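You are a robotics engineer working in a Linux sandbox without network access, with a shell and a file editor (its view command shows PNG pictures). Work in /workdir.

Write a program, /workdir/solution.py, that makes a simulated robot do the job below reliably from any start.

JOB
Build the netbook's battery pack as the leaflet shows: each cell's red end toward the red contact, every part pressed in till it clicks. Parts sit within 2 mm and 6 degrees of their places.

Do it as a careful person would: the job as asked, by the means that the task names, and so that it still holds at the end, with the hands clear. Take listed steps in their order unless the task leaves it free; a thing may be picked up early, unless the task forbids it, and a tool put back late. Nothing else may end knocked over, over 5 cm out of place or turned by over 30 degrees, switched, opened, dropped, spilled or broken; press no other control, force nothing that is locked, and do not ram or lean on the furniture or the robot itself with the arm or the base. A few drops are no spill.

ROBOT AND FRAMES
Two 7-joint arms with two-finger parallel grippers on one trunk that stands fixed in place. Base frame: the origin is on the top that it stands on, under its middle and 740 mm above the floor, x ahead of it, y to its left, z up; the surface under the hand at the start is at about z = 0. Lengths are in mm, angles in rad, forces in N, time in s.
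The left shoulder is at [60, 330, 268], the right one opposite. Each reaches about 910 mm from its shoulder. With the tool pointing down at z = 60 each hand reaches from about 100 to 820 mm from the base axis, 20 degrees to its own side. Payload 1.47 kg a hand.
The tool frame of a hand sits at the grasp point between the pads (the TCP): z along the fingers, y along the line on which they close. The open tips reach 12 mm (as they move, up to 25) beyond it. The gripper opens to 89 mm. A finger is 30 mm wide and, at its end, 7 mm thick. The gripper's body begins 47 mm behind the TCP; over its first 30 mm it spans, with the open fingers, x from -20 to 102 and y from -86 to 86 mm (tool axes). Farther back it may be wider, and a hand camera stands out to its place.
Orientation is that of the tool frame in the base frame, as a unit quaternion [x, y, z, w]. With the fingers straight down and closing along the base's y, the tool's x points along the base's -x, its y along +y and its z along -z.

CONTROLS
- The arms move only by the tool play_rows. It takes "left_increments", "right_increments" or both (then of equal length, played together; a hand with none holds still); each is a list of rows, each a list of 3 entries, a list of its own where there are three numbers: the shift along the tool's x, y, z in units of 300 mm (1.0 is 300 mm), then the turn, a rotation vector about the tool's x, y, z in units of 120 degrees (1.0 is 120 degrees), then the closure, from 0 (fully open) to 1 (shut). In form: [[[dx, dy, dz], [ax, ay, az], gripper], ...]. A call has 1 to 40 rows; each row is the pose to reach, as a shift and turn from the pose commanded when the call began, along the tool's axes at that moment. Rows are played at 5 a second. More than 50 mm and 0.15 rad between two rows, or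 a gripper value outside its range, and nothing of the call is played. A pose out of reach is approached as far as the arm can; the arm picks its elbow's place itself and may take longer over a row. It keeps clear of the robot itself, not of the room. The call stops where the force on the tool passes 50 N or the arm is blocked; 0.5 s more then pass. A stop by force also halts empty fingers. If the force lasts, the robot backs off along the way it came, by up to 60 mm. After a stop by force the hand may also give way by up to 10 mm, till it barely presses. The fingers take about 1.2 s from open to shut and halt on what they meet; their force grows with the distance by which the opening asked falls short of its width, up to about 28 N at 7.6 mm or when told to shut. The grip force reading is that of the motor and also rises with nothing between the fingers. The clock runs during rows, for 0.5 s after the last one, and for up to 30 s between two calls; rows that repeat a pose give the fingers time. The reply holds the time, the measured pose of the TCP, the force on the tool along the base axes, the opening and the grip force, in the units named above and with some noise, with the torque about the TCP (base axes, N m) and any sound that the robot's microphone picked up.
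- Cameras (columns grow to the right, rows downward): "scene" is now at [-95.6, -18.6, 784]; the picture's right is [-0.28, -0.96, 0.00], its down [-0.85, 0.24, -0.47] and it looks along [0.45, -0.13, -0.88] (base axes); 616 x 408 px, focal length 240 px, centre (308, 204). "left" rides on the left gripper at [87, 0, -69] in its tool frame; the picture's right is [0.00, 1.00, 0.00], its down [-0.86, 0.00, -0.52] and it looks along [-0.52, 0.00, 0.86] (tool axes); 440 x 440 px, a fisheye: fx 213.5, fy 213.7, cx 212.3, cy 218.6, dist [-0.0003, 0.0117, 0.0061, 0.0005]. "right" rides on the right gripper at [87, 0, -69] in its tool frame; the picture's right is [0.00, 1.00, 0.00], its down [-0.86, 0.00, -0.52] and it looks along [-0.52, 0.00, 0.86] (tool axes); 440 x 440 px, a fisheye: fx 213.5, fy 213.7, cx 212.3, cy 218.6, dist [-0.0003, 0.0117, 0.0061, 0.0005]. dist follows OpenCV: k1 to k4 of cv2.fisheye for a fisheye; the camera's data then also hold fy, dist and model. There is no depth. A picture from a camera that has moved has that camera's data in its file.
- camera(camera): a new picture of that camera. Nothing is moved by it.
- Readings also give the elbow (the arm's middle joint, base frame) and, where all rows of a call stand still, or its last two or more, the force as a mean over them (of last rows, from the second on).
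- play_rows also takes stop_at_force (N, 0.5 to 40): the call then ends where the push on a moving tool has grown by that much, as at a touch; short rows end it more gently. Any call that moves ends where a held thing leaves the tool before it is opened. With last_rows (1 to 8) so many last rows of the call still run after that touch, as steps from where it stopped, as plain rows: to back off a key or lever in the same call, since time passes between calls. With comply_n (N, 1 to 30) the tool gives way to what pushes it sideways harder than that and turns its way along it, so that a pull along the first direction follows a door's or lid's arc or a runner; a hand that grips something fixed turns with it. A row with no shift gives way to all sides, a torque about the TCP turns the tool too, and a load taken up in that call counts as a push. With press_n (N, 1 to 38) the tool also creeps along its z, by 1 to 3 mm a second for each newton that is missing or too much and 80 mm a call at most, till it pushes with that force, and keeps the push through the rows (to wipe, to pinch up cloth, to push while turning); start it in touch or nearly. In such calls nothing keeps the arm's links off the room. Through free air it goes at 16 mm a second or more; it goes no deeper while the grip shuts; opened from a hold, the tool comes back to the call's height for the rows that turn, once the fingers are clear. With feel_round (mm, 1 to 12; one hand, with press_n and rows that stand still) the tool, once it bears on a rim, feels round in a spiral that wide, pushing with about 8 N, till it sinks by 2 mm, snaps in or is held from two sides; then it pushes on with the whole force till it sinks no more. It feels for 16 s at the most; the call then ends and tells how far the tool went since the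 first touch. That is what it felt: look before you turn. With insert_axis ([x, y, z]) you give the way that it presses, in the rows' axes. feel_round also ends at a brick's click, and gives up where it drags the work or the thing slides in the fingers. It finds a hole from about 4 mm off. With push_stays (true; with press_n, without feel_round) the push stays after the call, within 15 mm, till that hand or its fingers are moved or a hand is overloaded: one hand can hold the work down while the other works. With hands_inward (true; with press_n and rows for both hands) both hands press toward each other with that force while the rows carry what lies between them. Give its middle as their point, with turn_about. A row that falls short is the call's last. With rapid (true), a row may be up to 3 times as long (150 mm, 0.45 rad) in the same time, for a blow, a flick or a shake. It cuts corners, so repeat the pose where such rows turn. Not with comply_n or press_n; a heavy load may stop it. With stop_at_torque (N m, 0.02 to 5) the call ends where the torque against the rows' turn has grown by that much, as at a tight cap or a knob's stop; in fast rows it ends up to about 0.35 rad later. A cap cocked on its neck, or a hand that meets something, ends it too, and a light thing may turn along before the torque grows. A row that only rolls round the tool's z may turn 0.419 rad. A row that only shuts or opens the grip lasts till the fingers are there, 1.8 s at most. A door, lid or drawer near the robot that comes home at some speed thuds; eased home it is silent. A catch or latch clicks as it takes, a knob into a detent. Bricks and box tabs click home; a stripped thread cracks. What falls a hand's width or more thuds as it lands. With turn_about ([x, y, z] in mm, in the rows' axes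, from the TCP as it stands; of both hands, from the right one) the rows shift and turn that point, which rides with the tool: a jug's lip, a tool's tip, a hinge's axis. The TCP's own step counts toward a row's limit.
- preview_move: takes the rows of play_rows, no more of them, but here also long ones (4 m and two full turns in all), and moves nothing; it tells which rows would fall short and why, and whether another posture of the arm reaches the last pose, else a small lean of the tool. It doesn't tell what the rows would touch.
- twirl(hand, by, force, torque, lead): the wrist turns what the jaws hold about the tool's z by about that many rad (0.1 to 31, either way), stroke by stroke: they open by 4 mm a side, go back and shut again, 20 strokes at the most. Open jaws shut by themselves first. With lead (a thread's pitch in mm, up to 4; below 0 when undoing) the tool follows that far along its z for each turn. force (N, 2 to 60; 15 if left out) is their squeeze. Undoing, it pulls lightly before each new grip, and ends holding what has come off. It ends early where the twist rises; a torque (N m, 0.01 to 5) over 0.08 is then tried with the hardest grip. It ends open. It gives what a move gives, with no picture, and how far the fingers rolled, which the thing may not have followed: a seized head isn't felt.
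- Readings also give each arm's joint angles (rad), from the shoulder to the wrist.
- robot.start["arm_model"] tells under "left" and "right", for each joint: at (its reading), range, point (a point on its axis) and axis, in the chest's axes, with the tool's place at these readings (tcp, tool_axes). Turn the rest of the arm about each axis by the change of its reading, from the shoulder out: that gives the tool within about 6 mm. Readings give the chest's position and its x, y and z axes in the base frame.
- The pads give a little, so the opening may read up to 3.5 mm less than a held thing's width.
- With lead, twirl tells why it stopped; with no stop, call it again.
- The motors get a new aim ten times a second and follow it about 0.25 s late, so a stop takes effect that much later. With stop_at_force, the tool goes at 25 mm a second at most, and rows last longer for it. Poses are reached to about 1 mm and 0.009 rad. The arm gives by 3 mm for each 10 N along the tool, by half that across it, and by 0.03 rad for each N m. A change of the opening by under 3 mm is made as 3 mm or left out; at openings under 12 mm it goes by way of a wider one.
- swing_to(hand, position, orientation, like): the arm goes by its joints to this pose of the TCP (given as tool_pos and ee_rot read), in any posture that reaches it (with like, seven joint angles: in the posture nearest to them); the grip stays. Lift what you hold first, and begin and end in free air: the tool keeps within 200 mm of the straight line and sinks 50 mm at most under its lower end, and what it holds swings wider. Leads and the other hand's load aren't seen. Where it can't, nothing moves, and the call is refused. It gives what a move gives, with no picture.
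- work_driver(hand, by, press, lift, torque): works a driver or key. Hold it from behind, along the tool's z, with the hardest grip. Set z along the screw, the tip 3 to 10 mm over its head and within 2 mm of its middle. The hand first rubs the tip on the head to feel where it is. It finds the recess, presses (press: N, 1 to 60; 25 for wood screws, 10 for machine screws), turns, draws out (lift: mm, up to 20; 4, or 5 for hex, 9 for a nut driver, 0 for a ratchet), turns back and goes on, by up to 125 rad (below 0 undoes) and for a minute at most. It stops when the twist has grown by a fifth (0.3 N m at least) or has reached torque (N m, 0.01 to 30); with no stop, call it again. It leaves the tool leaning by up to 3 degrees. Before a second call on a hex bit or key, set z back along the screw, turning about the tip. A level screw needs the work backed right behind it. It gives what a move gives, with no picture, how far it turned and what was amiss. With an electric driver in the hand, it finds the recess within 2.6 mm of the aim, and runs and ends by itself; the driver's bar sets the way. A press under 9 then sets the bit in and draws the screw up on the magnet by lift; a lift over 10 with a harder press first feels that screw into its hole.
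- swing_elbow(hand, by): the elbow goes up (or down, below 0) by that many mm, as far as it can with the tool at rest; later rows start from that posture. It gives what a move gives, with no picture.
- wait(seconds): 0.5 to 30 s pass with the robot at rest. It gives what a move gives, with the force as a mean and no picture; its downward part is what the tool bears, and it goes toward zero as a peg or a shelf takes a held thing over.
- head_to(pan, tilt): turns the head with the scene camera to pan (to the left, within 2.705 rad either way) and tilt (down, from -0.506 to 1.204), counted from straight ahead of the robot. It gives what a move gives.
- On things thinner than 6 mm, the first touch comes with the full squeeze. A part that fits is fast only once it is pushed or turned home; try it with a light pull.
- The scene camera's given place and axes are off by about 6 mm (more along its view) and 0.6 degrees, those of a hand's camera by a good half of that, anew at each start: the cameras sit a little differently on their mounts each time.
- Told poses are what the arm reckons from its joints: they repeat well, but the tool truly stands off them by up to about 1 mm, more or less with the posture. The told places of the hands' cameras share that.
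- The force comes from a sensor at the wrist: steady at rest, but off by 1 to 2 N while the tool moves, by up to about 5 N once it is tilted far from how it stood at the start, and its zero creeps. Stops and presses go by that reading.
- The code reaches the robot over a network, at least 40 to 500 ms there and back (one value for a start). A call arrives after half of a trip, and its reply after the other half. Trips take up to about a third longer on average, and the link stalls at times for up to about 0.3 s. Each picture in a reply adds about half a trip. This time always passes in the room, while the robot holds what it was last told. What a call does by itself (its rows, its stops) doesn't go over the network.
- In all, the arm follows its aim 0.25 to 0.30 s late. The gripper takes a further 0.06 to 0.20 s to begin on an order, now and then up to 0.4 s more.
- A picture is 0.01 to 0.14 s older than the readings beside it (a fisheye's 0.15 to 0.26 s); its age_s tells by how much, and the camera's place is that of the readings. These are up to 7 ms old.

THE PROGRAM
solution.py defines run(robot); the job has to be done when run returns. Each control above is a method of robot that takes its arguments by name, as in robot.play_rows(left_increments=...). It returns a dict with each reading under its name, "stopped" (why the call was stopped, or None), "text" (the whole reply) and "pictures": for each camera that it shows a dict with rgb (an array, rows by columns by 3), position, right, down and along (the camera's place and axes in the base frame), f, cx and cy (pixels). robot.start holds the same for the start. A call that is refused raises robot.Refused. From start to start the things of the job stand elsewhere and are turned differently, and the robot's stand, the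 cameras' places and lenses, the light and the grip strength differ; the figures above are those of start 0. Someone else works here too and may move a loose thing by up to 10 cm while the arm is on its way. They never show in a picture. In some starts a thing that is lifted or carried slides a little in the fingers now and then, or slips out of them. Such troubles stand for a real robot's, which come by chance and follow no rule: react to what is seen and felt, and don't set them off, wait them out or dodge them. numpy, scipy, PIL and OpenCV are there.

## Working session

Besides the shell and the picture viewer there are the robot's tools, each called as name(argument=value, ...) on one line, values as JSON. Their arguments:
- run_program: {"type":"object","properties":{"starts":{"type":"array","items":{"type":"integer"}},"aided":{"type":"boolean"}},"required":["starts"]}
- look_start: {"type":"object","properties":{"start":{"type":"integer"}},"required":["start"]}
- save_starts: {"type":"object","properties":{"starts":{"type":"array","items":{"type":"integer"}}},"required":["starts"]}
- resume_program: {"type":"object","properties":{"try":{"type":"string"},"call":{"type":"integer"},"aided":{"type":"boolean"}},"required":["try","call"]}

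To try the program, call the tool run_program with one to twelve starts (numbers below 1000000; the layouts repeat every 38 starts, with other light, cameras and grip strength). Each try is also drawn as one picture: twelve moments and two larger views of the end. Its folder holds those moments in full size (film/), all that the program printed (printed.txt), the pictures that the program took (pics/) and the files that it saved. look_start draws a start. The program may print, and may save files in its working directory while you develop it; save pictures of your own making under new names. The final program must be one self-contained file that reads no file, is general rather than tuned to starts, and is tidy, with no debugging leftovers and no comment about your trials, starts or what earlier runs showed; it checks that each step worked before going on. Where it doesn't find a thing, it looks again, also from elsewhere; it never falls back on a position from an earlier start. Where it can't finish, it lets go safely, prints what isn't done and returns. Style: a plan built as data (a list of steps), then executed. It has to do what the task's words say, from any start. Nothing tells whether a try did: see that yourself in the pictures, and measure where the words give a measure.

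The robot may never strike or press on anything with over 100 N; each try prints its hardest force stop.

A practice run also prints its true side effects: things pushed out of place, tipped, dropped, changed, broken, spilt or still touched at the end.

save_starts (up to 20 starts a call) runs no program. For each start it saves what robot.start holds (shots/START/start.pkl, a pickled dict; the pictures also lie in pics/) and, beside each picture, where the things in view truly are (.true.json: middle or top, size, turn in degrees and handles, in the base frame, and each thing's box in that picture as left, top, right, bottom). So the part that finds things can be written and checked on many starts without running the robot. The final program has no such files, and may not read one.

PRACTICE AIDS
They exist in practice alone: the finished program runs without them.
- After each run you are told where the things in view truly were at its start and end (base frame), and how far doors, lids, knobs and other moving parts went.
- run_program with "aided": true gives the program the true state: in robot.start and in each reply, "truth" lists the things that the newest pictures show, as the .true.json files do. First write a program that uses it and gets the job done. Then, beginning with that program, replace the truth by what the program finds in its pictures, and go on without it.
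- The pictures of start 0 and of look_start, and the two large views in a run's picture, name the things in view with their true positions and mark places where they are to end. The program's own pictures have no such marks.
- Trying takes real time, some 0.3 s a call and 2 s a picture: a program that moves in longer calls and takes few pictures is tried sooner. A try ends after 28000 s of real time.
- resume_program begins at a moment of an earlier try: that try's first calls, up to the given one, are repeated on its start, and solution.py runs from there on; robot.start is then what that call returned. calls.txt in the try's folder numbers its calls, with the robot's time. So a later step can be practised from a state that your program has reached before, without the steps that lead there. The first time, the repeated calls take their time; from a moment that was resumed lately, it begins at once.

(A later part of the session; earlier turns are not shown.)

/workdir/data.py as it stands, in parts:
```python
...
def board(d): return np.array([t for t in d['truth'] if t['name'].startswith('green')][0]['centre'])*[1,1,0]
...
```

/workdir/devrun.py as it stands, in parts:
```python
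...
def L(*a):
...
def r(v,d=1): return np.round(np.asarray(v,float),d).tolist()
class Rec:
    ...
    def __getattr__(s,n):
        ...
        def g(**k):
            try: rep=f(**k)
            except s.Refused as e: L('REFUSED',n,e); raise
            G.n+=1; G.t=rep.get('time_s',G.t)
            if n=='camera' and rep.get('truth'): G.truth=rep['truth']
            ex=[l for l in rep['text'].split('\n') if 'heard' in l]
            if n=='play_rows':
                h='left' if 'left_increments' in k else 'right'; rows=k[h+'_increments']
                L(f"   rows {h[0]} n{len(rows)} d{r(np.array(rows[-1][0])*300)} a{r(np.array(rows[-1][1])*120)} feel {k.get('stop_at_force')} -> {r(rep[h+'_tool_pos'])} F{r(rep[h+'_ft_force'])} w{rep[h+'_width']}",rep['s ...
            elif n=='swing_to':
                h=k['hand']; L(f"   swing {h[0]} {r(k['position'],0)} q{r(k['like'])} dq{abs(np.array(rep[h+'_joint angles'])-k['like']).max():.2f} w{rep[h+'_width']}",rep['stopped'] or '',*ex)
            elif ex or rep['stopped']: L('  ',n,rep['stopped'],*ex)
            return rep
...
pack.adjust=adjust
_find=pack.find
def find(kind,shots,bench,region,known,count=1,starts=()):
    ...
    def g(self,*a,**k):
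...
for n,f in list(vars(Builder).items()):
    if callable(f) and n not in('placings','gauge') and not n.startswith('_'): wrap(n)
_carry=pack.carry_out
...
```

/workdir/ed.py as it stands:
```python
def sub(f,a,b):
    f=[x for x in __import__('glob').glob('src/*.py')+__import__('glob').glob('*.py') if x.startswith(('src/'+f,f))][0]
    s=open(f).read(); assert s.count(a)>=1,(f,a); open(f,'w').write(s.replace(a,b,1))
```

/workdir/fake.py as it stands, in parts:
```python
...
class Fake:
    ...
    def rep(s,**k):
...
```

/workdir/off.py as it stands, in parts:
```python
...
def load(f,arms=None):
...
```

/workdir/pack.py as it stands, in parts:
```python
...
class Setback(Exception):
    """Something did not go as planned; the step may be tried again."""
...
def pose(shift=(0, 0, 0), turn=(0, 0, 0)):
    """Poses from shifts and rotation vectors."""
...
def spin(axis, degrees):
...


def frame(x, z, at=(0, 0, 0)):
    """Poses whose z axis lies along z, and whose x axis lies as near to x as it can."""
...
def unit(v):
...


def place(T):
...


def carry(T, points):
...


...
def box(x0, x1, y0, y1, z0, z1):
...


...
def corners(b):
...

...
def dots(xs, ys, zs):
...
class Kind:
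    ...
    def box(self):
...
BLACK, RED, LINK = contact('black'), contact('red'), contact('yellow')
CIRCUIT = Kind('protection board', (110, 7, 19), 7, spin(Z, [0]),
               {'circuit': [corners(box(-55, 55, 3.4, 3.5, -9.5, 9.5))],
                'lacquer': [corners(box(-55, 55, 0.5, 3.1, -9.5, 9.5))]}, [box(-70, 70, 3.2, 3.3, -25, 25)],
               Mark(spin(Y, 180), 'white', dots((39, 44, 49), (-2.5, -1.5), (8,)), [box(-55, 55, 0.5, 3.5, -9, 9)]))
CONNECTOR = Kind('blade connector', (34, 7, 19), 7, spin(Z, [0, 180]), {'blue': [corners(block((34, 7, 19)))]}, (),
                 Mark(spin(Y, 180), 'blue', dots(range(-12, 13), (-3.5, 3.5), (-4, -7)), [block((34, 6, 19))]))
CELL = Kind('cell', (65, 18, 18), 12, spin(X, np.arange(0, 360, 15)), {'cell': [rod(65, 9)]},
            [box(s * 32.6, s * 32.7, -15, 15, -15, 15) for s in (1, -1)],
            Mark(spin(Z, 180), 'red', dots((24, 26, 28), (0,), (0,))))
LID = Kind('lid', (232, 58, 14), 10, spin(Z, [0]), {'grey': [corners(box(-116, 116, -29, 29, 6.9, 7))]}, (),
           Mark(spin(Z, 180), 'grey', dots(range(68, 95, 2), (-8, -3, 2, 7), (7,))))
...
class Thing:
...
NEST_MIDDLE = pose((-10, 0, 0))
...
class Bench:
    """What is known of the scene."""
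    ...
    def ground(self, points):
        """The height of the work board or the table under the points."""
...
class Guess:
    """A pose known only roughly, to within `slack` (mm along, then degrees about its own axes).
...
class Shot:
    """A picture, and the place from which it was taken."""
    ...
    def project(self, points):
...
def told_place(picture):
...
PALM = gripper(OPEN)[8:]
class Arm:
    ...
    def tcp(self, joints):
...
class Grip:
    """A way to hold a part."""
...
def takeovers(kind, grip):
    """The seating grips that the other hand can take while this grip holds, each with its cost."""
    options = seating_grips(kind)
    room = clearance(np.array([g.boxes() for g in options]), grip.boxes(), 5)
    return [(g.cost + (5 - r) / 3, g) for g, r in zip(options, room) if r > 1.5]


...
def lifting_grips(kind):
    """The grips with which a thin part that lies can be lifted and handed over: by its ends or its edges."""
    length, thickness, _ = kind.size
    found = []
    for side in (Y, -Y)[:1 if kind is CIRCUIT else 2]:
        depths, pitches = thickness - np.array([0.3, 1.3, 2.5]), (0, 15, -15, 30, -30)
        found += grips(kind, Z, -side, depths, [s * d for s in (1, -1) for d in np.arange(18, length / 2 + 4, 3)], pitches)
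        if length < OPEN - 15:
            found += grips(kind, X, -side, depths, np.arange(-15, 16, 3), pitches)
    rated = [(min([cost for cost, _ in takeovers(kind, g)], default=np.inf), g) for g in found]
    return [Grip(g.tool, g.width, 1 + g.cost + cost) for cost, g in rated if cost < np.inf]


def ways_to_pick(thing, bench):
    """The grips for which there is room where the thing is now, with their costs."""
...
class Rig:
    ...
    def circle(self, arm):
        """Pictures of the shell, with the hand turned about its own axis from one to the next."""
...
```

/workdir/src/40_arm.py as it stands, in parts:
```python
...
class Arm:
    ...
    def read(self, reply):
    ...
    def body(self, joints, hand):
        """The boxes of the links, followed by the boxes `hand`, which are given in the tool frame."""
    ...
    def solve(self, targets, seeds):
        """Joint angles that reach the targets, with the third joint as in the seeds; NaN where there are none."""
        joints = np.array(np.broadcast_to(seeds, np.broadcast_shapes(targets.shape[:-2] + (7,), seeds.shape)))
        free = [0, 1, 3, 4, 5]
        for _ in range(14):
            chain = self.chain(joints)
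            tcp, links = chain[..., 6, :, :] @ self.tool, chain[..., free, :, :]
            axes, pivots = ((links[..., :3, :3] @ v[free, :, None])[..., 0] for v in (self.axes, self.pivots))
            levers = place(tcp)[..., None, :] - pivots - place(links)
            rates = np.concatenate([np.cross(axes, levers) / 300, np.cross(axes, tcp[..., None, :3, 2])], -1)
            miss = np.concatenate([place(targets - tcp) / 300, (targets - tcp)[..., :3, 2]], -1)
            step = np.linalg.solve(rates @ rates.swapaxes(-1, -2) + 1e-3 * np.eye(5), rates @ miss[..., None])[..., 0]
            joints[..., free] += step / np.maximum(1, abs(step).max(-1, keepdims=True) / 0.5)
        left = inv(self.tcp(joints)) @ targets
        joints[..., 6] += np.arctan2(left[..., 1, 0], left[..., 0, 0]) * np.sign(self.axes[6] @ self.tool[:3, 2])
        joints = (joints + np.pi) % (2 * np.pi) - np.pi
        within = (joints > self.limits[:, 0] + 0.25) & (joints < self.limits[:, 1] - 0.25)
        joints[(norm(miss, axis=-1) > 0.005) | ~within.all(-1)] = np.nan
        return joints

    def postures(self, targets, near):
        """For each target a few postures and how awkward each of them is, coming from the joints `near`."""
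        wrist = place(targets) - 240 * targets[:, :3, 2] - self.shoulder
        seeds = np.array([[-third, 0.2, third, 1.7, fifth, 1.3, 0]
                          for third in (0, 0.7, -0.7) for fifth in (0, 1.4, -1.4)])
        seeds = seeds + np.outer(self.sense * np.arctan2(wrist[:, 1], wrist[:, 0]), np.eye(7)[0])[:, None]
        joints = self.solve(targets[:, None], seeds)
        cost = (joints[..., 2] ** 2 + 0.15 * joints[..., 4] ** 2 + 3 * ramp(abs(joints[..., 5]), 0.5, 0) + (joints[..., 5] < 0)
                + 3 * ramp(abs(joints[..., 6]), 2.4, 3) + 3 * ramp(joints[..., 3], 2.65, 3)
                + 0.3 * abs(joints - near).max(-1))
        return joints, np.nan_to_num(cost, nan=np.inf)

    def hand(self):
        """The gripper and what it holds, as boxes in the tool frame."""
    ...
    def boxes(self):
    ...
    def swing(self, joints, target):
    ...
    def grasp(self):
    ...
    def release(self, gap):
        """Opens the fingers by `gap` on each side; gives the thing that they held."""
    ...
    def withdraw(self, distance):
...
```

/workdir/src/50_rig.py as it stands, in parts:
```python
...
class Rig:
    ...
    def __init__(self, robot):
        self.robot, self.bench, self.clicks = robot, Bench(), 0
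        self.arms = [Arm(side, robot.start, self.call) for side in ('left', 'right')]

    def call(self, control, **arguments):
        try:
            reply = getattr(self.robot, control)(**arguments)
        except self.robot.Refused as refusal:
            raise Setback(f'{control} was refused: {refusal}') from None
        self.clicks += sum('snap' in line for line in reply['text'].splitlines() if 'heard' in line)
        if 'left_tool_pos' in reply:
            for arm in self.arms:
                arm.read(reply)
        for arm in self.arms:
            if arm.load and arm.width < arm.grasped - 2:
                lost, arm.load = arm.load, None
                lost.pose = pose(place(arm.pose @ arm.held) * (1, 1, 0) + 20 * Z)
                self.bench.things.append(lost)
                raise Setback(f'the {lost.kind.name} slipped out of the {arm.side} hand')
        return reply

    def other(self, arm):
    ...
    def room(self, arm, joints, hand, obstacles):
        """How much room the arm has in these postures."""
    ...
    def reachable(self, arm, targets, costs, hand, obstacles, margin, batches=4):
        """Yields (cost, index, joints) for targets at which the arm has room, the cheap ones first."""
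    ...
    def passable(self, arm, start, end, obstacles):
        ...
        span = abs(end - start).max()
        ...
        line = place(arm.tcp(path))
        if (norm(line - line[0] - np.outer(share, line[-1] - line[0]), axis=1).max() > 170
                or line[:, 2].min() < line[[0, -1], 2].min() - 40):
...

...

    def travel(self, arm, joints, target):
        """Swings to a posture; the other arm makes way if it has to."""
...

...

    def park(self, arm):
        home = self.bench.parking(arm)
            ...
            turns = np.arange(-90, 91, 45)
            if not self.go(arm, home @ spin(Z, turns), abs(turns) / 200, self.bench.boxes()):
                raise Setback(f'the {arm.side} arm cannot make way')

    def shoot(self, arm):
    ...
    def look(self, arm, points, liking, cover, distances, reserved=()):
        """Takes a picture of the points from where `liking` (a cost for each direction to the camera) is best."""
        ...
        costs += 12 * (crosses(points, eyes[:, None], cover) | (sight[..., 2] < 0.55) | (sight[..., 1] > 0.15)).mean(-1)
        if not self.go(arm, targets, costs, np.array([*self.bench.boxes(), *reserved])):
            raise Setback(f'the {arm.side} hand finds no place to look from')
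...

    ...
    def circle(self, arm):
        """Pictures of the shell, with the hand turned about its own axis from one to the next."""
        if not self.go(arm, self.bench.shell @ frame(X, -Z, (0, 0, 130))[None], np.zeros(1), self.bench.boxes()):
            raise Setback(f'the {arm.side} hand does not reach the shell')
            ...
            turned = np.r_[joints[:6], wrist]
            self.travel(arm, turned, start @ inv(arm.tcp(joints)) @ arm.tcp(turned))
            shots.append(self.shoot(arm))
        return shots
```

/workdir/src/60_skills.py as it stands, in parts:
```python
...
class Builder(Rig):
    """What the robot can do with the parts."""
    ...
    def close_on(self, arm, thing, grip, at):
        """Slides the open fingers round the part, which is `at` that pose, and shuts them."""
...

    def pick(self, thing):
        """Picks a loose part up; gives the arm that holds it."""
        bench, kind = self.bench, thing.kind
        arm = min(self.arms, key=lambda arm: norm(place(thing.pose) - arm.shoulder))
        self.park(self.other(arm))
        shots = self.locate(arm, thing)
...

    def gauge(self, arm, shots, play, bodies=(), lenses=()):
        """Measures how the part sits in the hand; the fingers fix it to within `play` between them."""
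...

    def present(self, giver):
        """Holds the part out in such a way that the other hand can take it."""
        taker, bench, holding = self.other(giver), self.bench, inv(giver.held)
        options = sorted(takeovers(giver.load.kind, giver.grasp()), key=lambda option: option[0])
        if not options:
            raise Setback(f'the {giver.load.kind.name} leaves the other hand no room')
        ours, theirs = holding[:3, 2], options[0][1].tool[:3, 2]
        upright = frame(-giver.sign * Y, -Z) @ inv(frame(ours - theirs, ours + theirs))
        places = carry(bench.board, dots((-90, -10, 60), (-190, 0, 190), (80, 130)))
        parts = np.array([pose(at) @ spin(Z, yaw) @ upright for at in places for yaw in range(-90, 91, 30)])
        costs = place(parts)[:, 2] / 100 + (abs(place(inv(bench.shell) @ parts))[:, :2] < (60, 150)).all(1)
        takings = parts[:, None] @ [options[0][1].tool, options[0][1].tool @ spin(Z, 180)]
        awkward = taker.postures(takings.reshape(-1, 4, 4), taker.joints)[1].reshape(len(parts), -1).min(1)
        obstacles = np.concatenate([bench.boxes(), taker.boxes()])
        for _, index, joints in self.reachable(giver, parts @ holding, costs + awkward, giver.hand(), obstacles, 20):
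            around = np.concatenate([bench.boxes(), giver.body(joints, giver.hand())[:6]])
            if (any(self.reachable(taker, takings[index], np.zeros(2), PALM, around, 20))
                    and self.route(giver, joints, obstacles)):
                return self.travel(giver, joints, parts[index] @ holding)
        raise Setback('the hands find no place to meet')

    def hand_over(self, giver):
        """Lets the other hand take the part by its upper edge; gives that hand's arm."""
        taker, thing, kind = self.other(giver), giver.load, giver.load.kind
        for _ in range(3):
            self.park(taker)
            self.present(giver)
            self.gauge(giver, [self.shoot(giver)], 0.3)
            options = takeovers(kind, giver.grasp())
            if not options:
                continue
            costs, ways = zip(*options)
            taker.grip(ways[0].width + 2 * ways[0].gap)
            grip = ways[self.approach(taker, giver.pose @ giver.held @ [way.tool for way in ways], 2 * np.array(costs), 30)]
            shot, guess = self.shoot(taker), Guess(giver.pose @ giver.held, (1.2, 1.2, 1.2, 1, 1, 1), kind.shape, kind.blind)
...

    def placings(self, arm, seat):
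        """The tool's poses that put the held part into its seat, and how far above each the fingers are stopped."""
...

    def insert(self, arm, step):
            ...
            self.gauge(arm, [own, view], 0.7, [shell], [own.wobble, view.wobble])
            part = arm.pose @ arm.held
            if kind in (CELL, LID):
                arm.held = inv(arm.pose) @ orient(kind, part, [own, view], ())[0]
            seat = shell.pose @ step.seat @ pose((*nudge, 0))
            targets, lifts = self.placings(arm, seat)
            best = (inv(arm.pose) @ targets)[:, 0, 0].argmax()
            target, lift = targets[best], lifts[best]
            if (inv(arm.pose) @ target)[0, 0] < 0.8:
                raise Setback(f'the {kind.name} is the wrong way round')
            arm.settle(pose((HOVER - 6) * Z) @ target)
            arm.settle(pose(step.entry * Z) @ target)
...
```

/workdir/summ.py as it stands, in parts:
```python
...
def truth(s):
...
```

```bash
cd /workdir && export OMP_NUM_THREADS=1 OPENBLAS_NUM_THREADS=1 && python3 - <<'EOF'
from ed import sub
s=open('src/50_rig.py').read()
a=s.index('    def travel('); b=s.index('    def park(')
s=s[:a]+'''    def travel(self, arm, joints, target, obstacles):
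        """Swings to a posture, if there is a way that the robot accepts."""
        for _ in range(4):
            route = self.route(arm, joints, obstacles)
            if not route:
                break
            with suppress(Refusal):
                for stop in route:
                    self.barred.append(np.r_[arm.joints, stop])
                    arm.swing(stop, target if stop is joints else arm.tcp(stop))
                    self.barred.pop()
                return True
        return False

    def obstacles(self, arm):
        return np.concatenate([self.bench.boxes(), self.other(arm).boxes()])

    def go(self, arm, targets, costs, reserved=()):
        """Takes the arm to the best of the targets to which there is a way."""
        obstacles = np.array([*self.obstacles(arm), *reserved])
        options = itertools.islice(self.reachable(arm, targets, costs, arm.hand(), obstacles, 15), 15)
        return any(self.travel(arm, joints, targets[index], obstacles) for _, index, joints in options)

    def approach(self, arm, targets, costs, back):
        """Takes the arm to `back` mm before the best target that it can then slide to; gives that target's index."""
        obstacles = self.obstacles(arm)
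        for _, index, joints in itertools.islice(self.reachable(arm, targets, costs, PALM, obstacles, 4), 20):
            before = targets[index] @ pose(-back * Z)
            joints = arm.solve(before, joints)
            if (not np.isnan(joints).any() and self.room(arm, joints, arm.hand(), obstacles) > 2
                    and self.travel(arm, joints, before, obstacles)):
                return index
        raise Setback(f'the {arm.side} hand cannot get there')

'''+s[b:]
open('src/50_rig.py','w').write(s)
sub('50','abs(turns) / 200, self.bench.boxes()):','abs(turns) / 200):')
sub('50','if not self.go(arm, targets, costs, np.array([*self.bench.boxes(), *reserved])):','if not self.go(arm, targets, costs, reserved):')
sub('50','np.zeros(1), self.bench.boxes()):','np.zeros(1)):')
sub('50','''            self.travel(arm, turned, start @ inv(arm.tcp(joints)) @ arm.tcp(turned))
            shots.append(self.shoot(arm))''','''            if self.travel(arm, turned, start @ inv(arm.tcp(joints)) @ arm.tcp(turned), self.obstacles(arm)):
                shots.append(self.shoot(arm))''')
sub('50','''robot, Bench(), 0
''','''robot, Bench(), 0
        self.barred = []    # the swings that the robot has refused
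''')
sub('50',"raise Setback(f'{control} was refused","raise Refusal(f'{control} was refused")
sub('50','''        if (norm(line - line[0]''','''        if (any(abs(np.r_[start, end] - swing).max() < 0.25 for swing in self.barred)
                or norm(line - line[0]''')
sub('10','''

# ----''','''

class Refusal(Setback):
    """The robot has refused a call."""


# ----''')
sub('40','''        seeds = np.array([[-third, 0.2, third, 1.7, fifth, 1.3, 0]
                          for third in (0, 0.7, -0.7) for fifth in (0, 1.4, -1.4)])''','''        seeds = np.array([[-third, 0.2, third, 1.7, fifth, 1.3 if abs(fifth) < 2 else -0.8, 0]
                          for third in (0, 0.7, -0.7) for fifth in (0, 1.4, -1.4, 2.5, -2.5)])''')
sub('40','''(joints > self.limits[:, 0] + 0.25) & (joints < self.limits[:, 1] - 0.25)''','''(joints > self.limits[:, 0] + 0.15) & (joints < self.limits[:, 1] - 0.15)''')
s=open('src/60_skills.py').read()
a=s.index('    def present('); b=s.index('    def placings(')
s=s[:a]+'''    def present(self, giver):
        """Holds the part out in such a way that the other hand can take it."""
        taker, bench, ours = self.other(giver), self.bench, inv(giver.held)
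        theirs = min(takeovers(giver.load.kind, giver.grasp()), key=lambda grip: grip.cost).tool
        level = frame(-Z, -giver.sign * Y) @ inv(frame((ours + theirs)[:3, 2] + 0.3 * Y * ours[1, 2] + 0.01 * Y,
                                                       (ours - theirs)[:3, 2]))
        places = carry(bench.board, dots((-90, -10, 60), (-190, 0, 190), (80, 130, 190)))
        parts = np.array([pose(at) @ spin(Z, yaw) @ level for at in places for yaw in range(-90, 91, 30)])
        takings = parts[:, None] @ [theirs, theirs @ spin(Z, 180)]
        costs = (place(parts)[:, 2] / 100 + (abs(place(inv(bench.shell) @ parts))[:, :2] < (60, 150)).all(1)
                 + taker.postures(takings.reshape(-1, 4, 4), taker.joints)[1].reshape(len(parts), -1).min(1))
        obstacles = self.obstacles(giver)
        for _, index, joints in self.reachable(giver, parts @ ours, costs, giver.hand(), obstacles, 20):
            around = np.concatenate([bench.boxes(), giver.body(joints, giver.hand())[:6]])
            if (any(self.reachable(taker, takings[index], np.zeros(2), PALM, around, 20))
                    and self.travel(giver, joints, parts[index] @ ours, obstacles)):
                return
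        raise Setback('the hands find no place to meet')

    def hand_over(self, giver):
        """Lets the other hand take the part by its upper edge; gives that hand's arm."""
        taker, thing = self.other(giver), giver.load
        self.park(taker)
        self.present(giver)
        self.gauge(giver, [self.shoot(giver)], 0.3)
        ways, part = takeovers(thing.kind, giver.grasp()), giver.pose @ giver.held
        taker.grip(ways[0].width + 2 * ways[0].gap)
        grip = ways[self.approach(taker, part @ [way.tool for way in ways], np.array([2 * way.cost for way in ways]), 30)]
        self.close_on(taker, thing, grip, part)
        giver.release(5)
        giver.withdraw(40)
        return taker

'''+s[b:]
open('src/60_skills.py','w').write(s)
sub('45','''    """The seating grips that the other hand can take while this grip holds, each with its cost."""''','''    """The seating grips that the other hand can take while this grip holds."""''')
sub('45','''    return [(g.cost + (5 - r) / 3, g) for g, r in zip(options, room) if r > 1.5]''','''    if room.max() < 1.5:
        raise Setback(f'the {kind.name} leaves the other hand no room')
    return [Grip(g.tool, g.width, g.cost + (5 - r) / 3) for g, r in zip(options, room) if r >= 1.5]''')
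sub('45','''    rated = [(min([cost for cost, _ in takeovers(kind, g)], default=np.inf), g) for g in found]
    return [Grip(g.tool, g.width, 1 + g.cost + cost) for cost, g in rated if cost < np.inf]''','''    useful = []
    for grip in found:
        with suppress(Setback):
            useful.append(Grip(grip.tool, grip.width, 1 + grip.cost + min(g.cost for g in takeovers(kind, grip))))
    return useful''')
sub('60','''            part = arm.pose @ arm.held
            if kind in (CELL, LID):
                arm.held = inv(arm.pose) @ orient(kind, part, [own, view], ())[0]
''','''            part = arm.pose @ arm.held
            turned, sure = orient(kind, part, [own, view], ())
            if turned is not part and sure > 0.2:
                arm.held = inv(arm.pose) @ turned
                raise Setback(f'the {kind.name} has to be turned round')
''')
sub('60','''            if (inv(arm.pose) @ target)[0, 0] < 0.8:
                raise Setback(f'the {kind.name} is the wrong way round')
''','')
sub('60','''        arm = min(self.arms, key=lambda arm: norm(place(thing.pose) - arm.shoulder))
''','''        arm = self.handier(thing)
''')
sub('60','''    def pick(self, thing):''','''    def handier(self, thing):
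        """The arm that gets at a loose part more easily."""
        ways = ways_to_pick(thing, self.bench) or [Grip(inv(thing.pose) @ frame(X, -Z, place(thing.pose) + 50 * Z), 0, 0)]
        targets, costs = thing.pose @ [way.tool for way in ways], np.array([2 * way.cost for way in ways])

        def effort(arm):
            return norm(place(thing.pose) - arm.shoulder) / 300 + next(
                self.reachable(arm, targets, costs, PALM, self.obstacles(arm)[:-len(arm.boxes()) + 1], 4), [100])[0]

        return min(self.arms, key=effort)

    def pick(self, thing):''')
sub('devrun.py',"if callable(f) and n not in('placings','gauge')","if callable(f) and n not in('placings','gauge','handier')")
sub('devrun.py',"_find=pack.find","""_orient=pack.orient
def orient(kind,at,shots,cover):
    o=_orient(kind,at,shots,cover)
    if kind.mark and sys._getframe(1).f_code.co_name!='find': L('  orient','kept' if o[0] is at else 'FLIPPED',r(o[1],2))
    return o
pack.orient=orient
_find=pack.find""")
sub('devrun.py',"""rep['stopped'] or '',*ex)
            elif n=='swing_to'""","""(rep['stopped'] or '')[:60],*ex)
            elif n=='swing_to'""")
sub('devrun.py',"L('REFUSED',n,e)","L('REFUSED',n,e,r(k.get('position',0)),r(k.get('like',0),2))")
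EOF
./build.sh
cat > tp.py <<'EOF'
"poses of all things from truth (approximate)"
from off import *
from summ import truth
K={'battery lid':LID,'lithium cell':CELL,'blade connector':CONNECTOR,'link contact':LINK,'red contact':RED,'black contact':BLACK,'protection board':CIRCUIT}
def builder(s):
    fk=Fake(s); b=Builder(fk); B=b.bench; TT=truth(s); c=[t for t in TT if t['name'].startswith('green')][0]['centre']
    B.board=pose((c[0],c[1],0)); B.shell=B.board@NEST_MIDDLE
    for t in TT:
        if t['name'] not in K: continue
        k=K[t['name']]; c=np.array(t['centre'],float); yaw=t['yaw']+(90 if k in(LINK,RED,BLACK) else 0)
        T=pose(c)@spin(Z,yaw)@(spin(X,t['tilt']) if k.thin else np.eye(4)); g=B.ground(c)
        flat=abs(c[2]-g-min(k.size)/2)<1.1 and (t['tilt']==90 or not k.thin)
        if flat: T[2,3]=g+min(k.size)/2
        th=Thing(k,T); th.odd=not flat; B.things.append(th)
    return b
EOF
cat > o2.py <<'EOF'
from tp import *
import sys
for s in map(int,sys.argv[1:]):
    b=builder(s); line=''
    for a in b.arms[::-1]: b.park(a)
    for t in list(b.bench.things):
        tag=f" {t.kind.name[:4]}{place(t.pose).round().astype(int).tolist()}{'*' if t.odd else ''}"
        W=ways_to_pick(t,b.bench)
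        if not W: line+=tag+':NOWAY'; continue
        a=b.handier(t)
        try:
            b.look(a,corners(t.box),lambda way:12*abs(way[:,2]-.87),b.bench.boxes([t]),(135,160,200))
            a.grip(W[0].width+10)
            i=b.approach(a,t.pose@[w.tool for w in W],2*np.array([w.cost for w in W]),40)
            if a.joints[5]<0 or a.joints[3]>2.85 or a.sign*t.pose[1,3]<-60: line+=tag+f':{a.side[0]}{a.joints[2:6].round(1)}'
            b.park(a)
        except Setback as e: line+=tag+f':{e}'
    print(s,line,flush=True)
EOF
(python3 o2.py $(seq 0 18) > /tmp/o2a.txt 2>&1 &) ; timeout 560 python3 o2.py $(seq 19 37) > /tmp/o2b.txt 2>&1; cat /tmp/o2a.txt /tmp/o2b.txt
```

```text
0  red [333, 157, 14]:the right hand cannot get there cell[452, -419, 18]*:the right hand cannot get there cell[299, -340, 26]*:l[ 0.   1.1 -0.3  1.1] cell[299, -340, 26]*:the left arm cannot make way cell[250, -508, 21]:r[-0.7  2.9 -0.5  0.7] cell[169, -514, 21]:r[0.  2.9 0.2 0.9] prot[266, 253, 4]:the right hand finds no place to look from
1  yell[348, 360, 14]:l[0.  2.9 0.  0.6] cell[400, -201, 21]:l[ 0.   1.6 -0.3  0.9] cell[466, -189, 21]:the left hand cannot get there cell[236, -309, 21]:the left hand cannot get there prot[325, 250, 25]*:the right hand finds no place to look from
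2  red [325, 293, 14]:the right hand cannot get there cell[349, -240, 26]*:l[0.  1.4 0.  1. ] cell[175, -166, 9]:NOWAY cell[227, -402, 21]:the left hand cannot get there prot[440, 203, 16]:the right hand finds no place to look from
3  yell[239, 116, 14]:r[ 0.   2.2 -0.   0.7] yell[353, 301, 2]:the right hand finds no place to look from red [299, 240, 14]:the right hand cannot get there cell[471, -398, 9]:NOWAY cell[299, -290, 26]*:l[ 0.   1.5 -0.3  0.9] cell[116, -153, 16]*:l[ 0.7  2.2 -0.3  0.7] cell[183, -213, 21]:l[0.  2.2 0.2 0.4]
4  yell[470, 173, 14]:the right hand cannot get there yell[378, 234, 14]:the right hand cannot get there red [304, 245, 14]:the right hand cannot get there cell[313, -356, 21]:the left hand cannot get there cell[349, -240, 26]*:l[0.  1.4 0.  1. ] cell[193, -180, 21]:l[0.  1.8 0.2 1. ] cell[208, -371, 21]:the left hand cannot get there blad[176, 95, 4]:r[0.  2.4 0.  0.6]
5  yell[353, 312, 14]:the right hand cannot get there red [299, 294, 14]:the right hand cannot get there cell[349, -240, 26]*:l[ 0.   1.4 -0.   1. ] cell[223, -197, 21]:l[0.  1.9 0.  0.8] cell[192, -350, 21]:the left hand cannot get there blad[264, 145, 16]:r[0.  2.  0.  0.7]
6  red [357, 289, 14]:the right hand cannot get there cell[212, -113, 21]:l[0.  2.2 0.  0.7] blad[243, 107, 16]:r[0.  2.2 0.  0.7]
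7  blac[326, 125, 14]:r[ 0.   2.  -0.   0.8] yell[364, 251, 14]:r[ 0.   1.7 -0.8  0.6] yell[364, 251, 14]:the right arm cannot make way cell[215, -368, 21]:l[ 0.7  1.3 -0.5  0.9] blad[270, -66, 16]:l[ 0.   2.4 -0.   0.6]
8  yell[496, 230, 11]*:the right hand cannot get there cell[466, -284, 21]:the left hand finds no place to look from cell[349, -290, 26]*:l[0.  1.1 0.  1.1] cell[221, -230, 21]:l[0.  1.7 0.  0.9] cell[132, -65, 9]:l[0.  2.5 0.  0.6] prot[348, 275, 16]:the right hand cannot get there blad[185, 100, 12]*:r[ 0.   2.4 -0.2  0.6]
9  cell[401, -159, 21]:l[ 0.   1.9 -0.4  0.7] cell[218, -303, 21]:the left hand cannot get there
10  red [350, 247, 14]:the right hand finds no place to look from cell[299, -290, 26]*:l[ 0.   1.2 -0.   1.1] cell[167, -327, 21]:the right hand cannot get there cell[188, -205, 21]:the left hand cannot get there prot[283, 287, 15]*:the right hand finds no place to look from blad[200, 189, 16]:the right hand finds no place to look from
11  yell[361, 308, 14]:r[ 0.   1.5 -0.1  0.7] yell[361, 308, 14]:the right arm cannot make way red [354, 356, 14]:the left hand cannot get there cell[349, -190, 26]*:l[0.  1.7 0.  0.9] cell[171, -107, 16]*:l[0.  2.3 0.  0.7] cell[260, -235, 21]:l[ 0.   1.4 -0.2  1.2] cell[260, -235, 21]:the left arm cannot make way prot[495, 354, 14]*:the left hand finds no place to look from blad[244, 362, 16]:the right hand finds no place to look from lid[440, 5, 19]:the left hand finds no place to look from
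12  blac[303, 97, 14]:r[ 0.   2.2 -0.   0.7] yell[450, 30, 10]*:NOWAY red [383, 276, 14]:the right hand finds no place to look from cell[265, -289, 21]:l[ 0.   1.3 -0.   1. ] cell[116, -223, 9]:the right hand cannot get there prot[296, 237, 16]:the right hand cannot get there blad[199, -35, 16]:the left hand finds no place to look from
13  yell[497, 171, 11]*:the right hand finds no place to look from cell[399, -365, 21]:the right hand cannot get there cell[349, -340, 26]*:r[0.  2.9 0.  0.7] cell[202, -322, 21]:l[ 0.7  1.6 -0.5  0.7] cell[207, -235, 21]:l[0.  1.5 0.2 1.2] blad[269, -72, 16]:l[ 0.   2.3 -0.   0.7]
14  blac[324, 121, 14]:r[0.  2.  0.  0.8] red [482, 255, 14]:the right hand cannot get there cell[323, -211, 21]:l[ 0.7  2.  -0.7  0.5] cell[203, -298, 21]:the left hand cannot get there cell[226, -86, 21]:l[0.  2.3 0.  0.7] prot[310, 312, 16]:the right hand cannot get there blad[209, 87, 16]:r[0.  2.4 0.  0.6]
15  blac[373, 196, 14]:r[0.  1.6 0.  0.9] yell[289, 170, 14]:r[0.  1.9 0.  0.8] yell[490, 305, 15]*:l[ 0.7  2.9  0.4 -0.3] cell[288, -234, 21]:l[ 0.   1.6 -0.   0.9] cell[155, -127, 9]:l[ 0.   2.2 -0.   0.7] prot[428, 250, 16]:r[0.  1.3 0.  1. ] prot[428, 250, 16]:the right arm cannot make way
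16  blac[280, 113, 14]:r[ 0.   2.1 -0.   0.7] yell[352, 146, 14]:r[ 0.   1.8 -0.   0.8] red [294, 277, 14]:the right hand cannot get there cell[271, -417, 21]:the left hand cannot get there cell[310, -182, 21]:l[ 0.   1.3 -0.   1.3] cell[162, -145, 21]:l[0.  2.2 0.  0.7] prot[258, 331, 16]:the right hand cannot get there blad[141, 263, 16]:the left hand cannot get there
17  yell[381, 254, 14]:r[0.  1.3 0.  1. ] red [335, 426, 14]:l[0.  2.9 0.  0.6] cell[294, -311, 21]:the left hand cannot get there cell[151, -162, 9]:l[ 0.   2.1 -0.   0.7] blad[198, 169, 16]:r[0.  2.  0.  0.7]
18  red [374, 280, 14]:the right hand cannot get there cell[344, -182, 21]:l[ 0.   1.2 -0.   1.3] cell[201, -204, 21]:l[0.  1.9 0.  0.8] prot[300, 225, 16]:r[ 0.   1.8 -0.   0.8] blad[193, 163, 16]:r[ 0.   2.1 -0.   0.7]
19  cell[319, -176, 21]:l[ 0.   1.9 -0.4  0.8] cell[410, -225, 21]:the left hand cannot get there cell[223, -132, 21]:l[0.  2.1 0.  0.7] cell[175, -261, 17]*:the right hand cannot get there blad[215, 90, 16]:r[0.  2.3 0.  0.7]
20  blac[383, 247, 14]:r[0.  1.3 0.  1.1] yell[475, 214, 14]:r[0.  1.1 0.  1.1] cell[484, -218, 21]:the left hand cannot get there cell[349, -140, 26]*:the right hand cannot get there cell[327, -286, 21]:the left hand finds no place to look from cell[225, -139, 21]:the left hand cannot get there cell[237, -288, 21]:the left hand finds no place to look from blad[196, 192, 16]:r[0.  2.  0.  0.8]
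21  blac[302, 126, 14]:r[ 0.   2.1 -0.   0.7] cell[230, -325, 21]:l[0.  1.6 0.2 0.6]
22  yell[454, 160, 2]:NOWAY cell[241, -385, 21]:the right hand cannot get there cell[346, -341, 21]:the left hand cannot get there cell[158, -138, 21]:l[0.  2.2 0.  0.7] cell[179, -484, 21]:the right hand cannot get there prot[260, 195, 16]:the right hand cannot get there blad[116, 127, 4]:r[ 0.7  2.2 -0.3  0.7] blad[116, 127, 4]:the right arm cannot make way
23  blac[292, -234, 14]:l[ 0.   1.6 -0.   0.9] yell[247, 93, 14]:r[ 0.   2.3 -0.   0.7] red [436, 187, 14]:the right hand cannot get there cell[299, -290, 26]*:l[ 0.   1.2 -0.   1.1] cell[266, -416, 21]:the right hand cannot get there cell[158, -258, 21]:the right hand cannot get there cell[225, -321, 25]*:the left hand finds no place to look from prot[349, 277, 16]:the right hand cannot get there blad[163, -18, 16]:the left hand finds no place to look from
24  blac[365, 205, 14]:r[0.  1.5 0.  0.9] red [293, 356, 14]:the right hand cannot get there cell[165, -144, 16]*:l[ 0.   2.2 -0.   0.7] prot[413, 303, 16]:r[0.  0.8 0.  1.3] prot[413, 303, 16]:the right arm cannot make way blad[176, 78, 10]*:r[ 0.   2.5 -0.   0.4]
25  blac[435, 197, 14]:r[ 0.   1.4 -0.   1. ] blac[435, 197, 14]:the right arm cannot make way yell[365, 225, 25]*:the right hand cannot get there yell[326, 264, 14]:the right hand cannot get there red [279, 352, 14]:the right hand cannot get there cell[189, -215, 21]:l[0.  2.1 0.4 0.6] cell[227, -356, 21]:the left hand cannot get there blad[207, 179, 16]:r[ 0.   2.  -0.   0.8]
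26  yell[506, 207, 2]:NOWAY red [469, 264, 14]:the right hand cannot get there cell[454, -189, 21]:the left hand finds no place to look from cell[210, -172, 21]:l[ 0.   2.  -0.   0.8] blad[200, 233, 16]:r[ 0.   1.7 -0.   0.9]
27  yell[369, 238, 14]:r[0.  1.7 0.3 0.6] yell[369, 238, 14]:the right arm cannot make way cell[402, -212, 21]:the left hand finds no place to look from cell[500, -224, 9]:l[ 0.   1.5 -0.7  0.7] cell[225, -172, 21]:l[0.  2.  0.  0.8] prot[398, 307, 16]:the right hand finds no place to look from blad[194, 164, 16]:r[ 0.   2.1 -0.   0.7]
28  yell[302, 118, 14]:r[0.  2.1 0.  0.7] yell[364, 225, 14]:the right hand cannot get there red [335, 331, 14]:the right hand cannot get there cell[485, -292, 21]:l[0.  1.  0.2 0.9] cell[194, -225, 21]:l[0.  1.8 0.3 0.9] cell[274, -345, 26]*:the left hand cannot get there prot[325, 200, 25]*:the right hand finds no place to look from
29  yell[346, 380, 14]:l[ 0.   2.9 -0.   0.6] cell[323, -263, 21]:l[ 0.   1.7 -0.3  0.7] cell[323, -263, 21]:the left arm cannot make way cell[311, -132, 21]:the right hand finds no place to look from cell[485, -271, 21]:the left hand finds no place to look from cell[251, 159, 21]:the right hand finds no place to look from cell[155, -124, 9]:l[ 0.   2.3 -0.   0.7] blad[250, 235, 16]:r[0.  1.7 0.  0.9]
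30  red [333, 318, 14]:the right hand cannot get there cell[397, -223, 21]:l[ 0.   1.5 -0.3  0.9] cell[164, -293, 9]:the right hand cannot get there prot[325, 200, 25]*:r[0.  1.7 0.  0.9] blad[201, -62, 16]:l[0.  2.4 0.  0.6]
31  blac[376, 253, 14]:r[ 0.   1.2 -0.   1.1] blac[376, 253, 14]:the right arm cannot make way yell[328, 272, 14]:r[ 0.   1.3 -0.   1. ] yell[327, 324, 14]:the right hand cannot get there cell[246, -76, 21]:l[ 0.   2.1 -0.2  1. ] cell[260, -221, 21]:l[0.  1.9 0.4 0.7] cell[260, -221, 21]:the left arm cannot make way cell[184, 201, 21]:the right hand finds no place to look from cell[147, -162, 21]:l[0.  2.1 0.  0.7] blad[167, 120, 16]:r[ 0.   2.3 -0.   0.7]
32  red [487, 273, 14]:the left hand cannot get there cell[244, -138, 21]:l[0.  2.1 0.  0.7] cell[216, -386, 21]:the right hand cannot get there prot[435, 207, 16]:r[ 0.   1.1 -0.   1.1] prot[435, 207, 16]:the right arm cannot make way blad[264, 252, 16]:the right hand cannot get there
33  yell[368, 229, 14]:the right hand cannot get there red [468, 217, 14]:the right hand cannot get there cell[224, -179, 21]:l[0.  2.  0.  0.8] cell[198, -289, 21]:the left hand cannot get there blad[181, 82, 12]*:r[ 0.   2.3 -0.1  0.8]
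34  yell[315, 265, 14]:the right hand cannot get there red [296, 226, 14]:r[0.  2.  0.1 0.5] red [296, 226, 14]:the right arm cannot make way cell[417, -221, 21]:the right hand finds no place to look from cell[481, -422, 21]:the right hand finds no place to look from cell[349, -290, 26]*:the left hand finds no place to look from cell[316, -446, 21]:the right hand finds no place to look from cell[174, -154, 17]*:the left hand finds no place to look from cell[158, -310, 9]:the right hand cannot get there
35  blac[291, 137, 14]:r[0.  2.  0.  0.7] yell[448, 230, 12]*:the right hand cannot get there cell[374, -240, 26]*:the left hand finds no place to look from cell[266, -249, 21]:l[ 0.   1.6 -0.   0.9] cell[355, -441, 9]:NOWAY cell[144, -195, 21]:l[0.  2.1 0.4 0.7] cell[45, -184, 9]:the right hand cannot get there prot[249, 301, 16]:the right hand cannot get there blad[116, -16, 4]:the left hand finds no place to look from
36  red [351, 300, 10]*:the right hand cannot get there cell[195, -132, 21]:l[ 0.   2.2 -0.   0.7] cell[227, -368, 21]:the left hand cannot get there blad[253, 112, 16]:r[ 0.   2.2 -0.   0.7]
37  red [356, 223, 14]:the right hand finds no place to look from cell[349, -340, 26]*:l[ 0.   0.4 -0.   1.5] cell[161, -412, 15]*:r[0.  2.9 0.1 1.1] cell[209, -339, 21]:the left hand cannot get there blad[223, -148, 16]:l[ 0.   2.1 -0.   0.7]
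```

```bash
cd /workdir && export OMP_NUM_THREADS=1 OPENBLAS_NUM_THREADS=1 && cat > o2.py <<'EOF'
from tp import *
import sys
for s in map(int,sys.argv[1:]):
    b=builder(s); line=''
    for a in b.arms[::-1]: b.park(a)
    home=[(a.pose,a.joints) for a in b.arms]
    for t in list(b.bench.things):
        tag=f" {t.kind.name[:4]}{place(t.pose)[:2].round().astype(int).tolist()}{'*' if t.odd else ''}"
        W=ways_to_pick(t,b.bench)
        if not W: continue
        res=[]
        for a in sorted(b.arms,key=lambda a:norm(place(t.pose)-a.shoulder)):
            for x,(p,j) in zip(b.arms,home):
                for y in (x,b.robot.A[x.side]): y.pose,y.joints=p,j
            try:
                st='look'; b.look(a,corners(t.box),lambda way:12*abs(way[:,2]-.87),b.bench.boxes([t]),(135,160,200))
                a.grip(W[0].width+10)
                st='appr'; i=b.approach(a,t.pose@[w.tool for w in W],2*np.array([w.cost for w in W]),40); j=a.joints
                st='park'; b.park(a); res.append(f'{a.side[0]}ok'+(f'{j[2:6].round(1)}' if j[5]<0 else '')); break
            except Setback as e: res.append(a.side[0]+'-'+st)
        if len(res)>1 or len(res[0])>3: line+=tag+':'+','.join(res)
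    if line: print(s,line,flush=True)
EOF
(python3 o2.py $(seq 0 18) > /tmp/o2a.txt 2>&1 &) ; timeout 560 python3 o2.py $(seq 19 37) > /tmp/o2b.txt 2>&1; sleep 15; cat /tmp/o2a.txt /tmp/o2b.txt
```

```text
0  cell[452, -419]*:r-appr,l-appr prot[266, 253]:l-appr,r-look blad[127, 38]:l-appr,rok
1  cell[400, -201]:r-appr,lok
2  cell[227, -402]:r-appr,l-appr
3  cell[299, -290]*:r-appr,lok cell[183, -213]:r-appr,lok
4  cell[193, -180]:r-appr,lok cell[208, -371]:r-appr,l-appr
5  cell[192, -350]:r-appr,l-appr
7  cell[215, -368]:r-appr,lok
8  yell[496, 230]*:l-appr,r-look cell[221, -230]:r-appr,lok blad[185, 100]*:l-appr,rok
9  cell[218, -303]:r-appr,l-appr
10  cell[167, -327]:r-appr,l-appr blad[200, 189]:l-appr,r-park
11  cell[260, -235]:r-appr,l-park blad[244, 362]:l-appr,r-appr
12  cell[116, -223]:r-appr,l-appr
13  cell[399, -365]:r-appr,l-appr cell[202, -322]:r-appr,lok cell[207, -235]:r-appr,lok
14  cell[203, -298]:r-appr,l-appr
15  yell[490, 305]*:lok[ 0.7  2.9  0.4 -0.3]
16  cell[271, -417]:r-appr,l-appr blad[141, 263]:l-appr,r-appr
17  blad[198, 169]:l-appr,rok
19  cell[175, -261]*:r-appr,lok
20  yell[475, 214]:l-appr,rok blad[196, 192]:l-appr,rok
21  cell[230, -325]:r-appr,lok
22  cell[241, -385]:r-appr,l-appr cell[179, -484]:r-appr,l-appr blad[116, 127]:l-appr,r-park
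23  blac[292, -234]:r-appr,lok cell[266, -416]:r-appr,l-appr cell[158, -258]:r-appr,l-appr
25  blac[435, 197]:l-appr,r-park red [279, 352]:l-appr,r-appr cell[189, -215]:r-appr,lok cell[227, -356]:r-appr,l-appr blad[207, 179]:l-appr,rok
26  cell[210, -172]:r-appr,lok blad[200, 233]:l-appr,r-park
27  cell[500, -224]:r-park,l-park blad[194, 164]:l-appr,rok
28  cell[194, -225]:r-appr,lok
29  cell[323, -263]:r-appr,l-park blad[250, 235]:l-appr,rok
30  cell[397, -223]:r-appr,lok cell[164, -293]:r-appr,l-appr
31  cell[184, 201]:l-appr,rok blad[167, 120]:l-appr,rok
32  red [487, 273]:l-appr,r-appr cell[216, -386]:r-appr,l-appr
33  cell[198, -289]:r-appr,l-appr
34  cell[158, -310]:r-appr,l-appr
35  cell[144, -195]:r-appr,lok cell[45, -184]:r-appr,l-appr
36  cell[227, -368]:r-appr,l-appr
37  cell[209, -339]:r-appr,l-appr
```

```bash
cd /workdir && export OMP_NUM_THREADS=1 OPENBLAS_NUM_THREADS=1 && cat > o3.py <<'EOF'
from tp import *
b=builder(2); a=b.arms[1]; rng=np.random.default_rng(0); b.bench.things=[]
for r_,lean in ((250,0),(200,0),(150,0),(110,0),(200,15),(200,30),(150,30),(150,45),(110,45),(200,-30),(150,-30),(110,-30)):
    T=pose((60+r_,-330,22))@spin(Y,lean)@frame(X,-Z,(0,0,25))
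    seeds=rng.uniform(a.limits[:,0],a.limits[:,1],(3000,7)); seeds[:,3]=rng.uniform(1,3,3000)
    j=a.solve(T,seeds); j=j[~np.isnan(j[:,:6]).any(1)]
    room=b.room(a,j,PALM,b.bench.boxes()) if len(j) else np.array([])
    k=j[room>4]; print(r_,lean,len(j),len(k))
    for x in k[np.argsort(abs(k[:,2])+abs(k[:,1]))][:60:30]: print('    ',x)
EOF
python3 o3.py
```

```text
250 0 768 670
     [-0.32 -0.38  0.42  3.01  0.32  0.51 -0.21]
     [-0.4  -0.39  0.52  3.    0.39  0.52 -0.26]
200 0 28 27
     [ 1.5  -0.13 -1.39  2.69  2.86 -0.5  -2.79]
150 0 231 69
     [ 0.68 -0.21 -0.56  2.85  2.9  -0.48 -2.8 ]
     [ 1.36 -0.49 -1.02  2.94  2.38 -0.63 -2.08]
110 0 86 0
200 15 1006 931
     [ 0.   -0.31 -0.    2.94 -0.    0.78  0.  ]
     [ 0.08 -0.32 -0.09  2.94 -0.04  0.78  0.03]
200 30 1144 1122
     [ 0.   -0.03 -0.    2.69 -0.    1.01 -0.  ]
     [ 0.08 -0.04 -0.08  2.69 -0.    1.01  0.  ]
150 30 1104 1060
     [-0.   -0.19  0.    2.86  0.    0.99 -0.  ]
     [ 0.07 -0.19 -0.08  2.86 -0.02  0.99  0.01]
150 45 1073 0
110 45 1143 0
200 -30 0 0
150 -30 0 0
110 -30 0 0
```

```bash
cd /workdir && ls runs/018_start2/film | head -20; python3 -c "
import cv2,glob
im=cv2.imread('runs/018_start2/film.png'); print(im.shape)"
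```

```text
00_0s.png
01_12s.png
02_30s.png
03_44s.png
04_62s.png
05_76s.png
06_128s.png
07_145s.png
08_171s.png
09_190s.png
10_226s.png
11_246s.png
(1000, 1280, 3)
```

View /workdir/runs/018_start2/film.png

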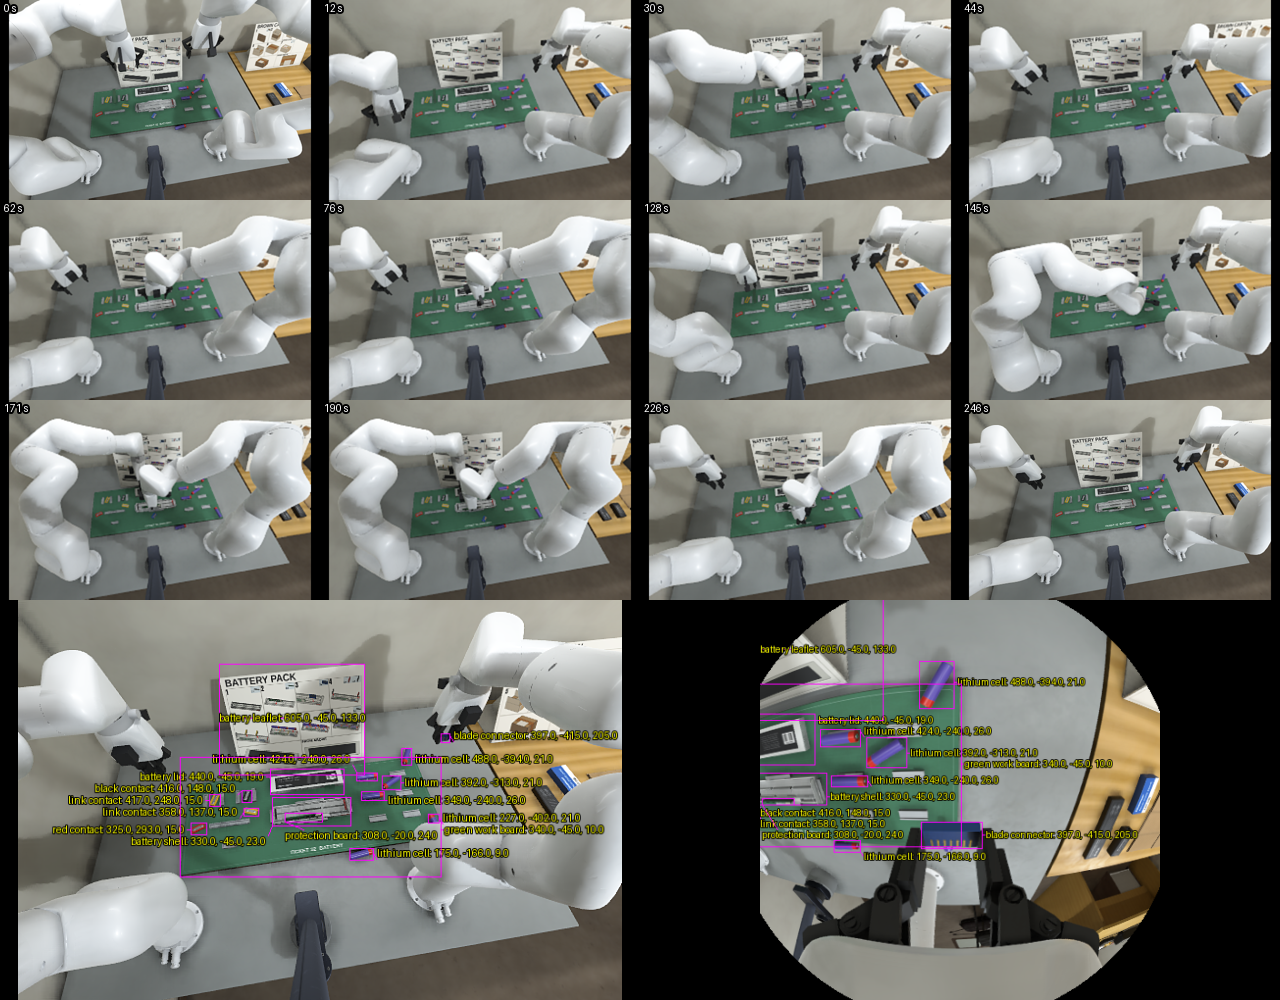

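```bash
cd /workdir && export OMP_NUM_THREADS=1 OPENBLAS_NUM_THREADS=1 && cat > o4.py <<'EOF'
from vd import *
import glob,json
def pic(f):
    p=json.load(open(f)); p['rgb']=cv2.imread(f[:-5]+'.png')[...,::-1].copy(); return p
def wire(sh,b,im,k,col):
    C=corners(b)
    for i in range(8):
        for j in range(i):
            if bin(i^j).count('1')==1:
                P=C[i]+np.outer(np.linspace(0,1,40),C[j]-C[i]); ok=carry(inv(sh.camera),P)[:,2]>20
                for p in sh.project(P[ok]): cv2.circle(im,tuple(np.int32(p*k)),1,col,-1)
S=[]
for f in glob.glob('runs/01[4-8]*/pics/*.json'):
    if 'true' in f or 'scene' in f: continue
    p=json.load(open(f)); C=told_place(p); q=unit(carry(inv(C),np.array([[0,0,50.],[0,0,300]])))
    S.append((q[:,2].min(),abs(C[1,3])/norm(C[:2,3]),f))
A=sorted([s for s in S if s[1]>.6],reverse=True)[:2]+sorted(S,reverse=True)[:1]; ims=[]
for _,_,f in A:
    p=pic(f); sh=Shot(p,told_place(p),Guess(np.eye(4),()),[]); im=cv2.resize(p['rgb'],None,fx=1.2,fy=1.2); print(f,p['position'])
    wire(sh,box(-60,45,-35,35,0,150),im,1.2,(255,255,0)); wire(sh,box(-130,0,-35,35,150,900),im,1.2,(255,0,255)); ims.append(im)
cv2.imwrite('/tmp/a.png',np.hstack(ims)[...,::-1])
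EOF
python3 o4.py
```

```text
runs/018_start2/pics/153_right.json [400.9, -357.5, 71.9]
runs/015_start32/pics/116_right.json [390.2, -415.7, 130.7]
runs/018_start2/pics/153_right.json [400.9, -357.5, 71.9]
```

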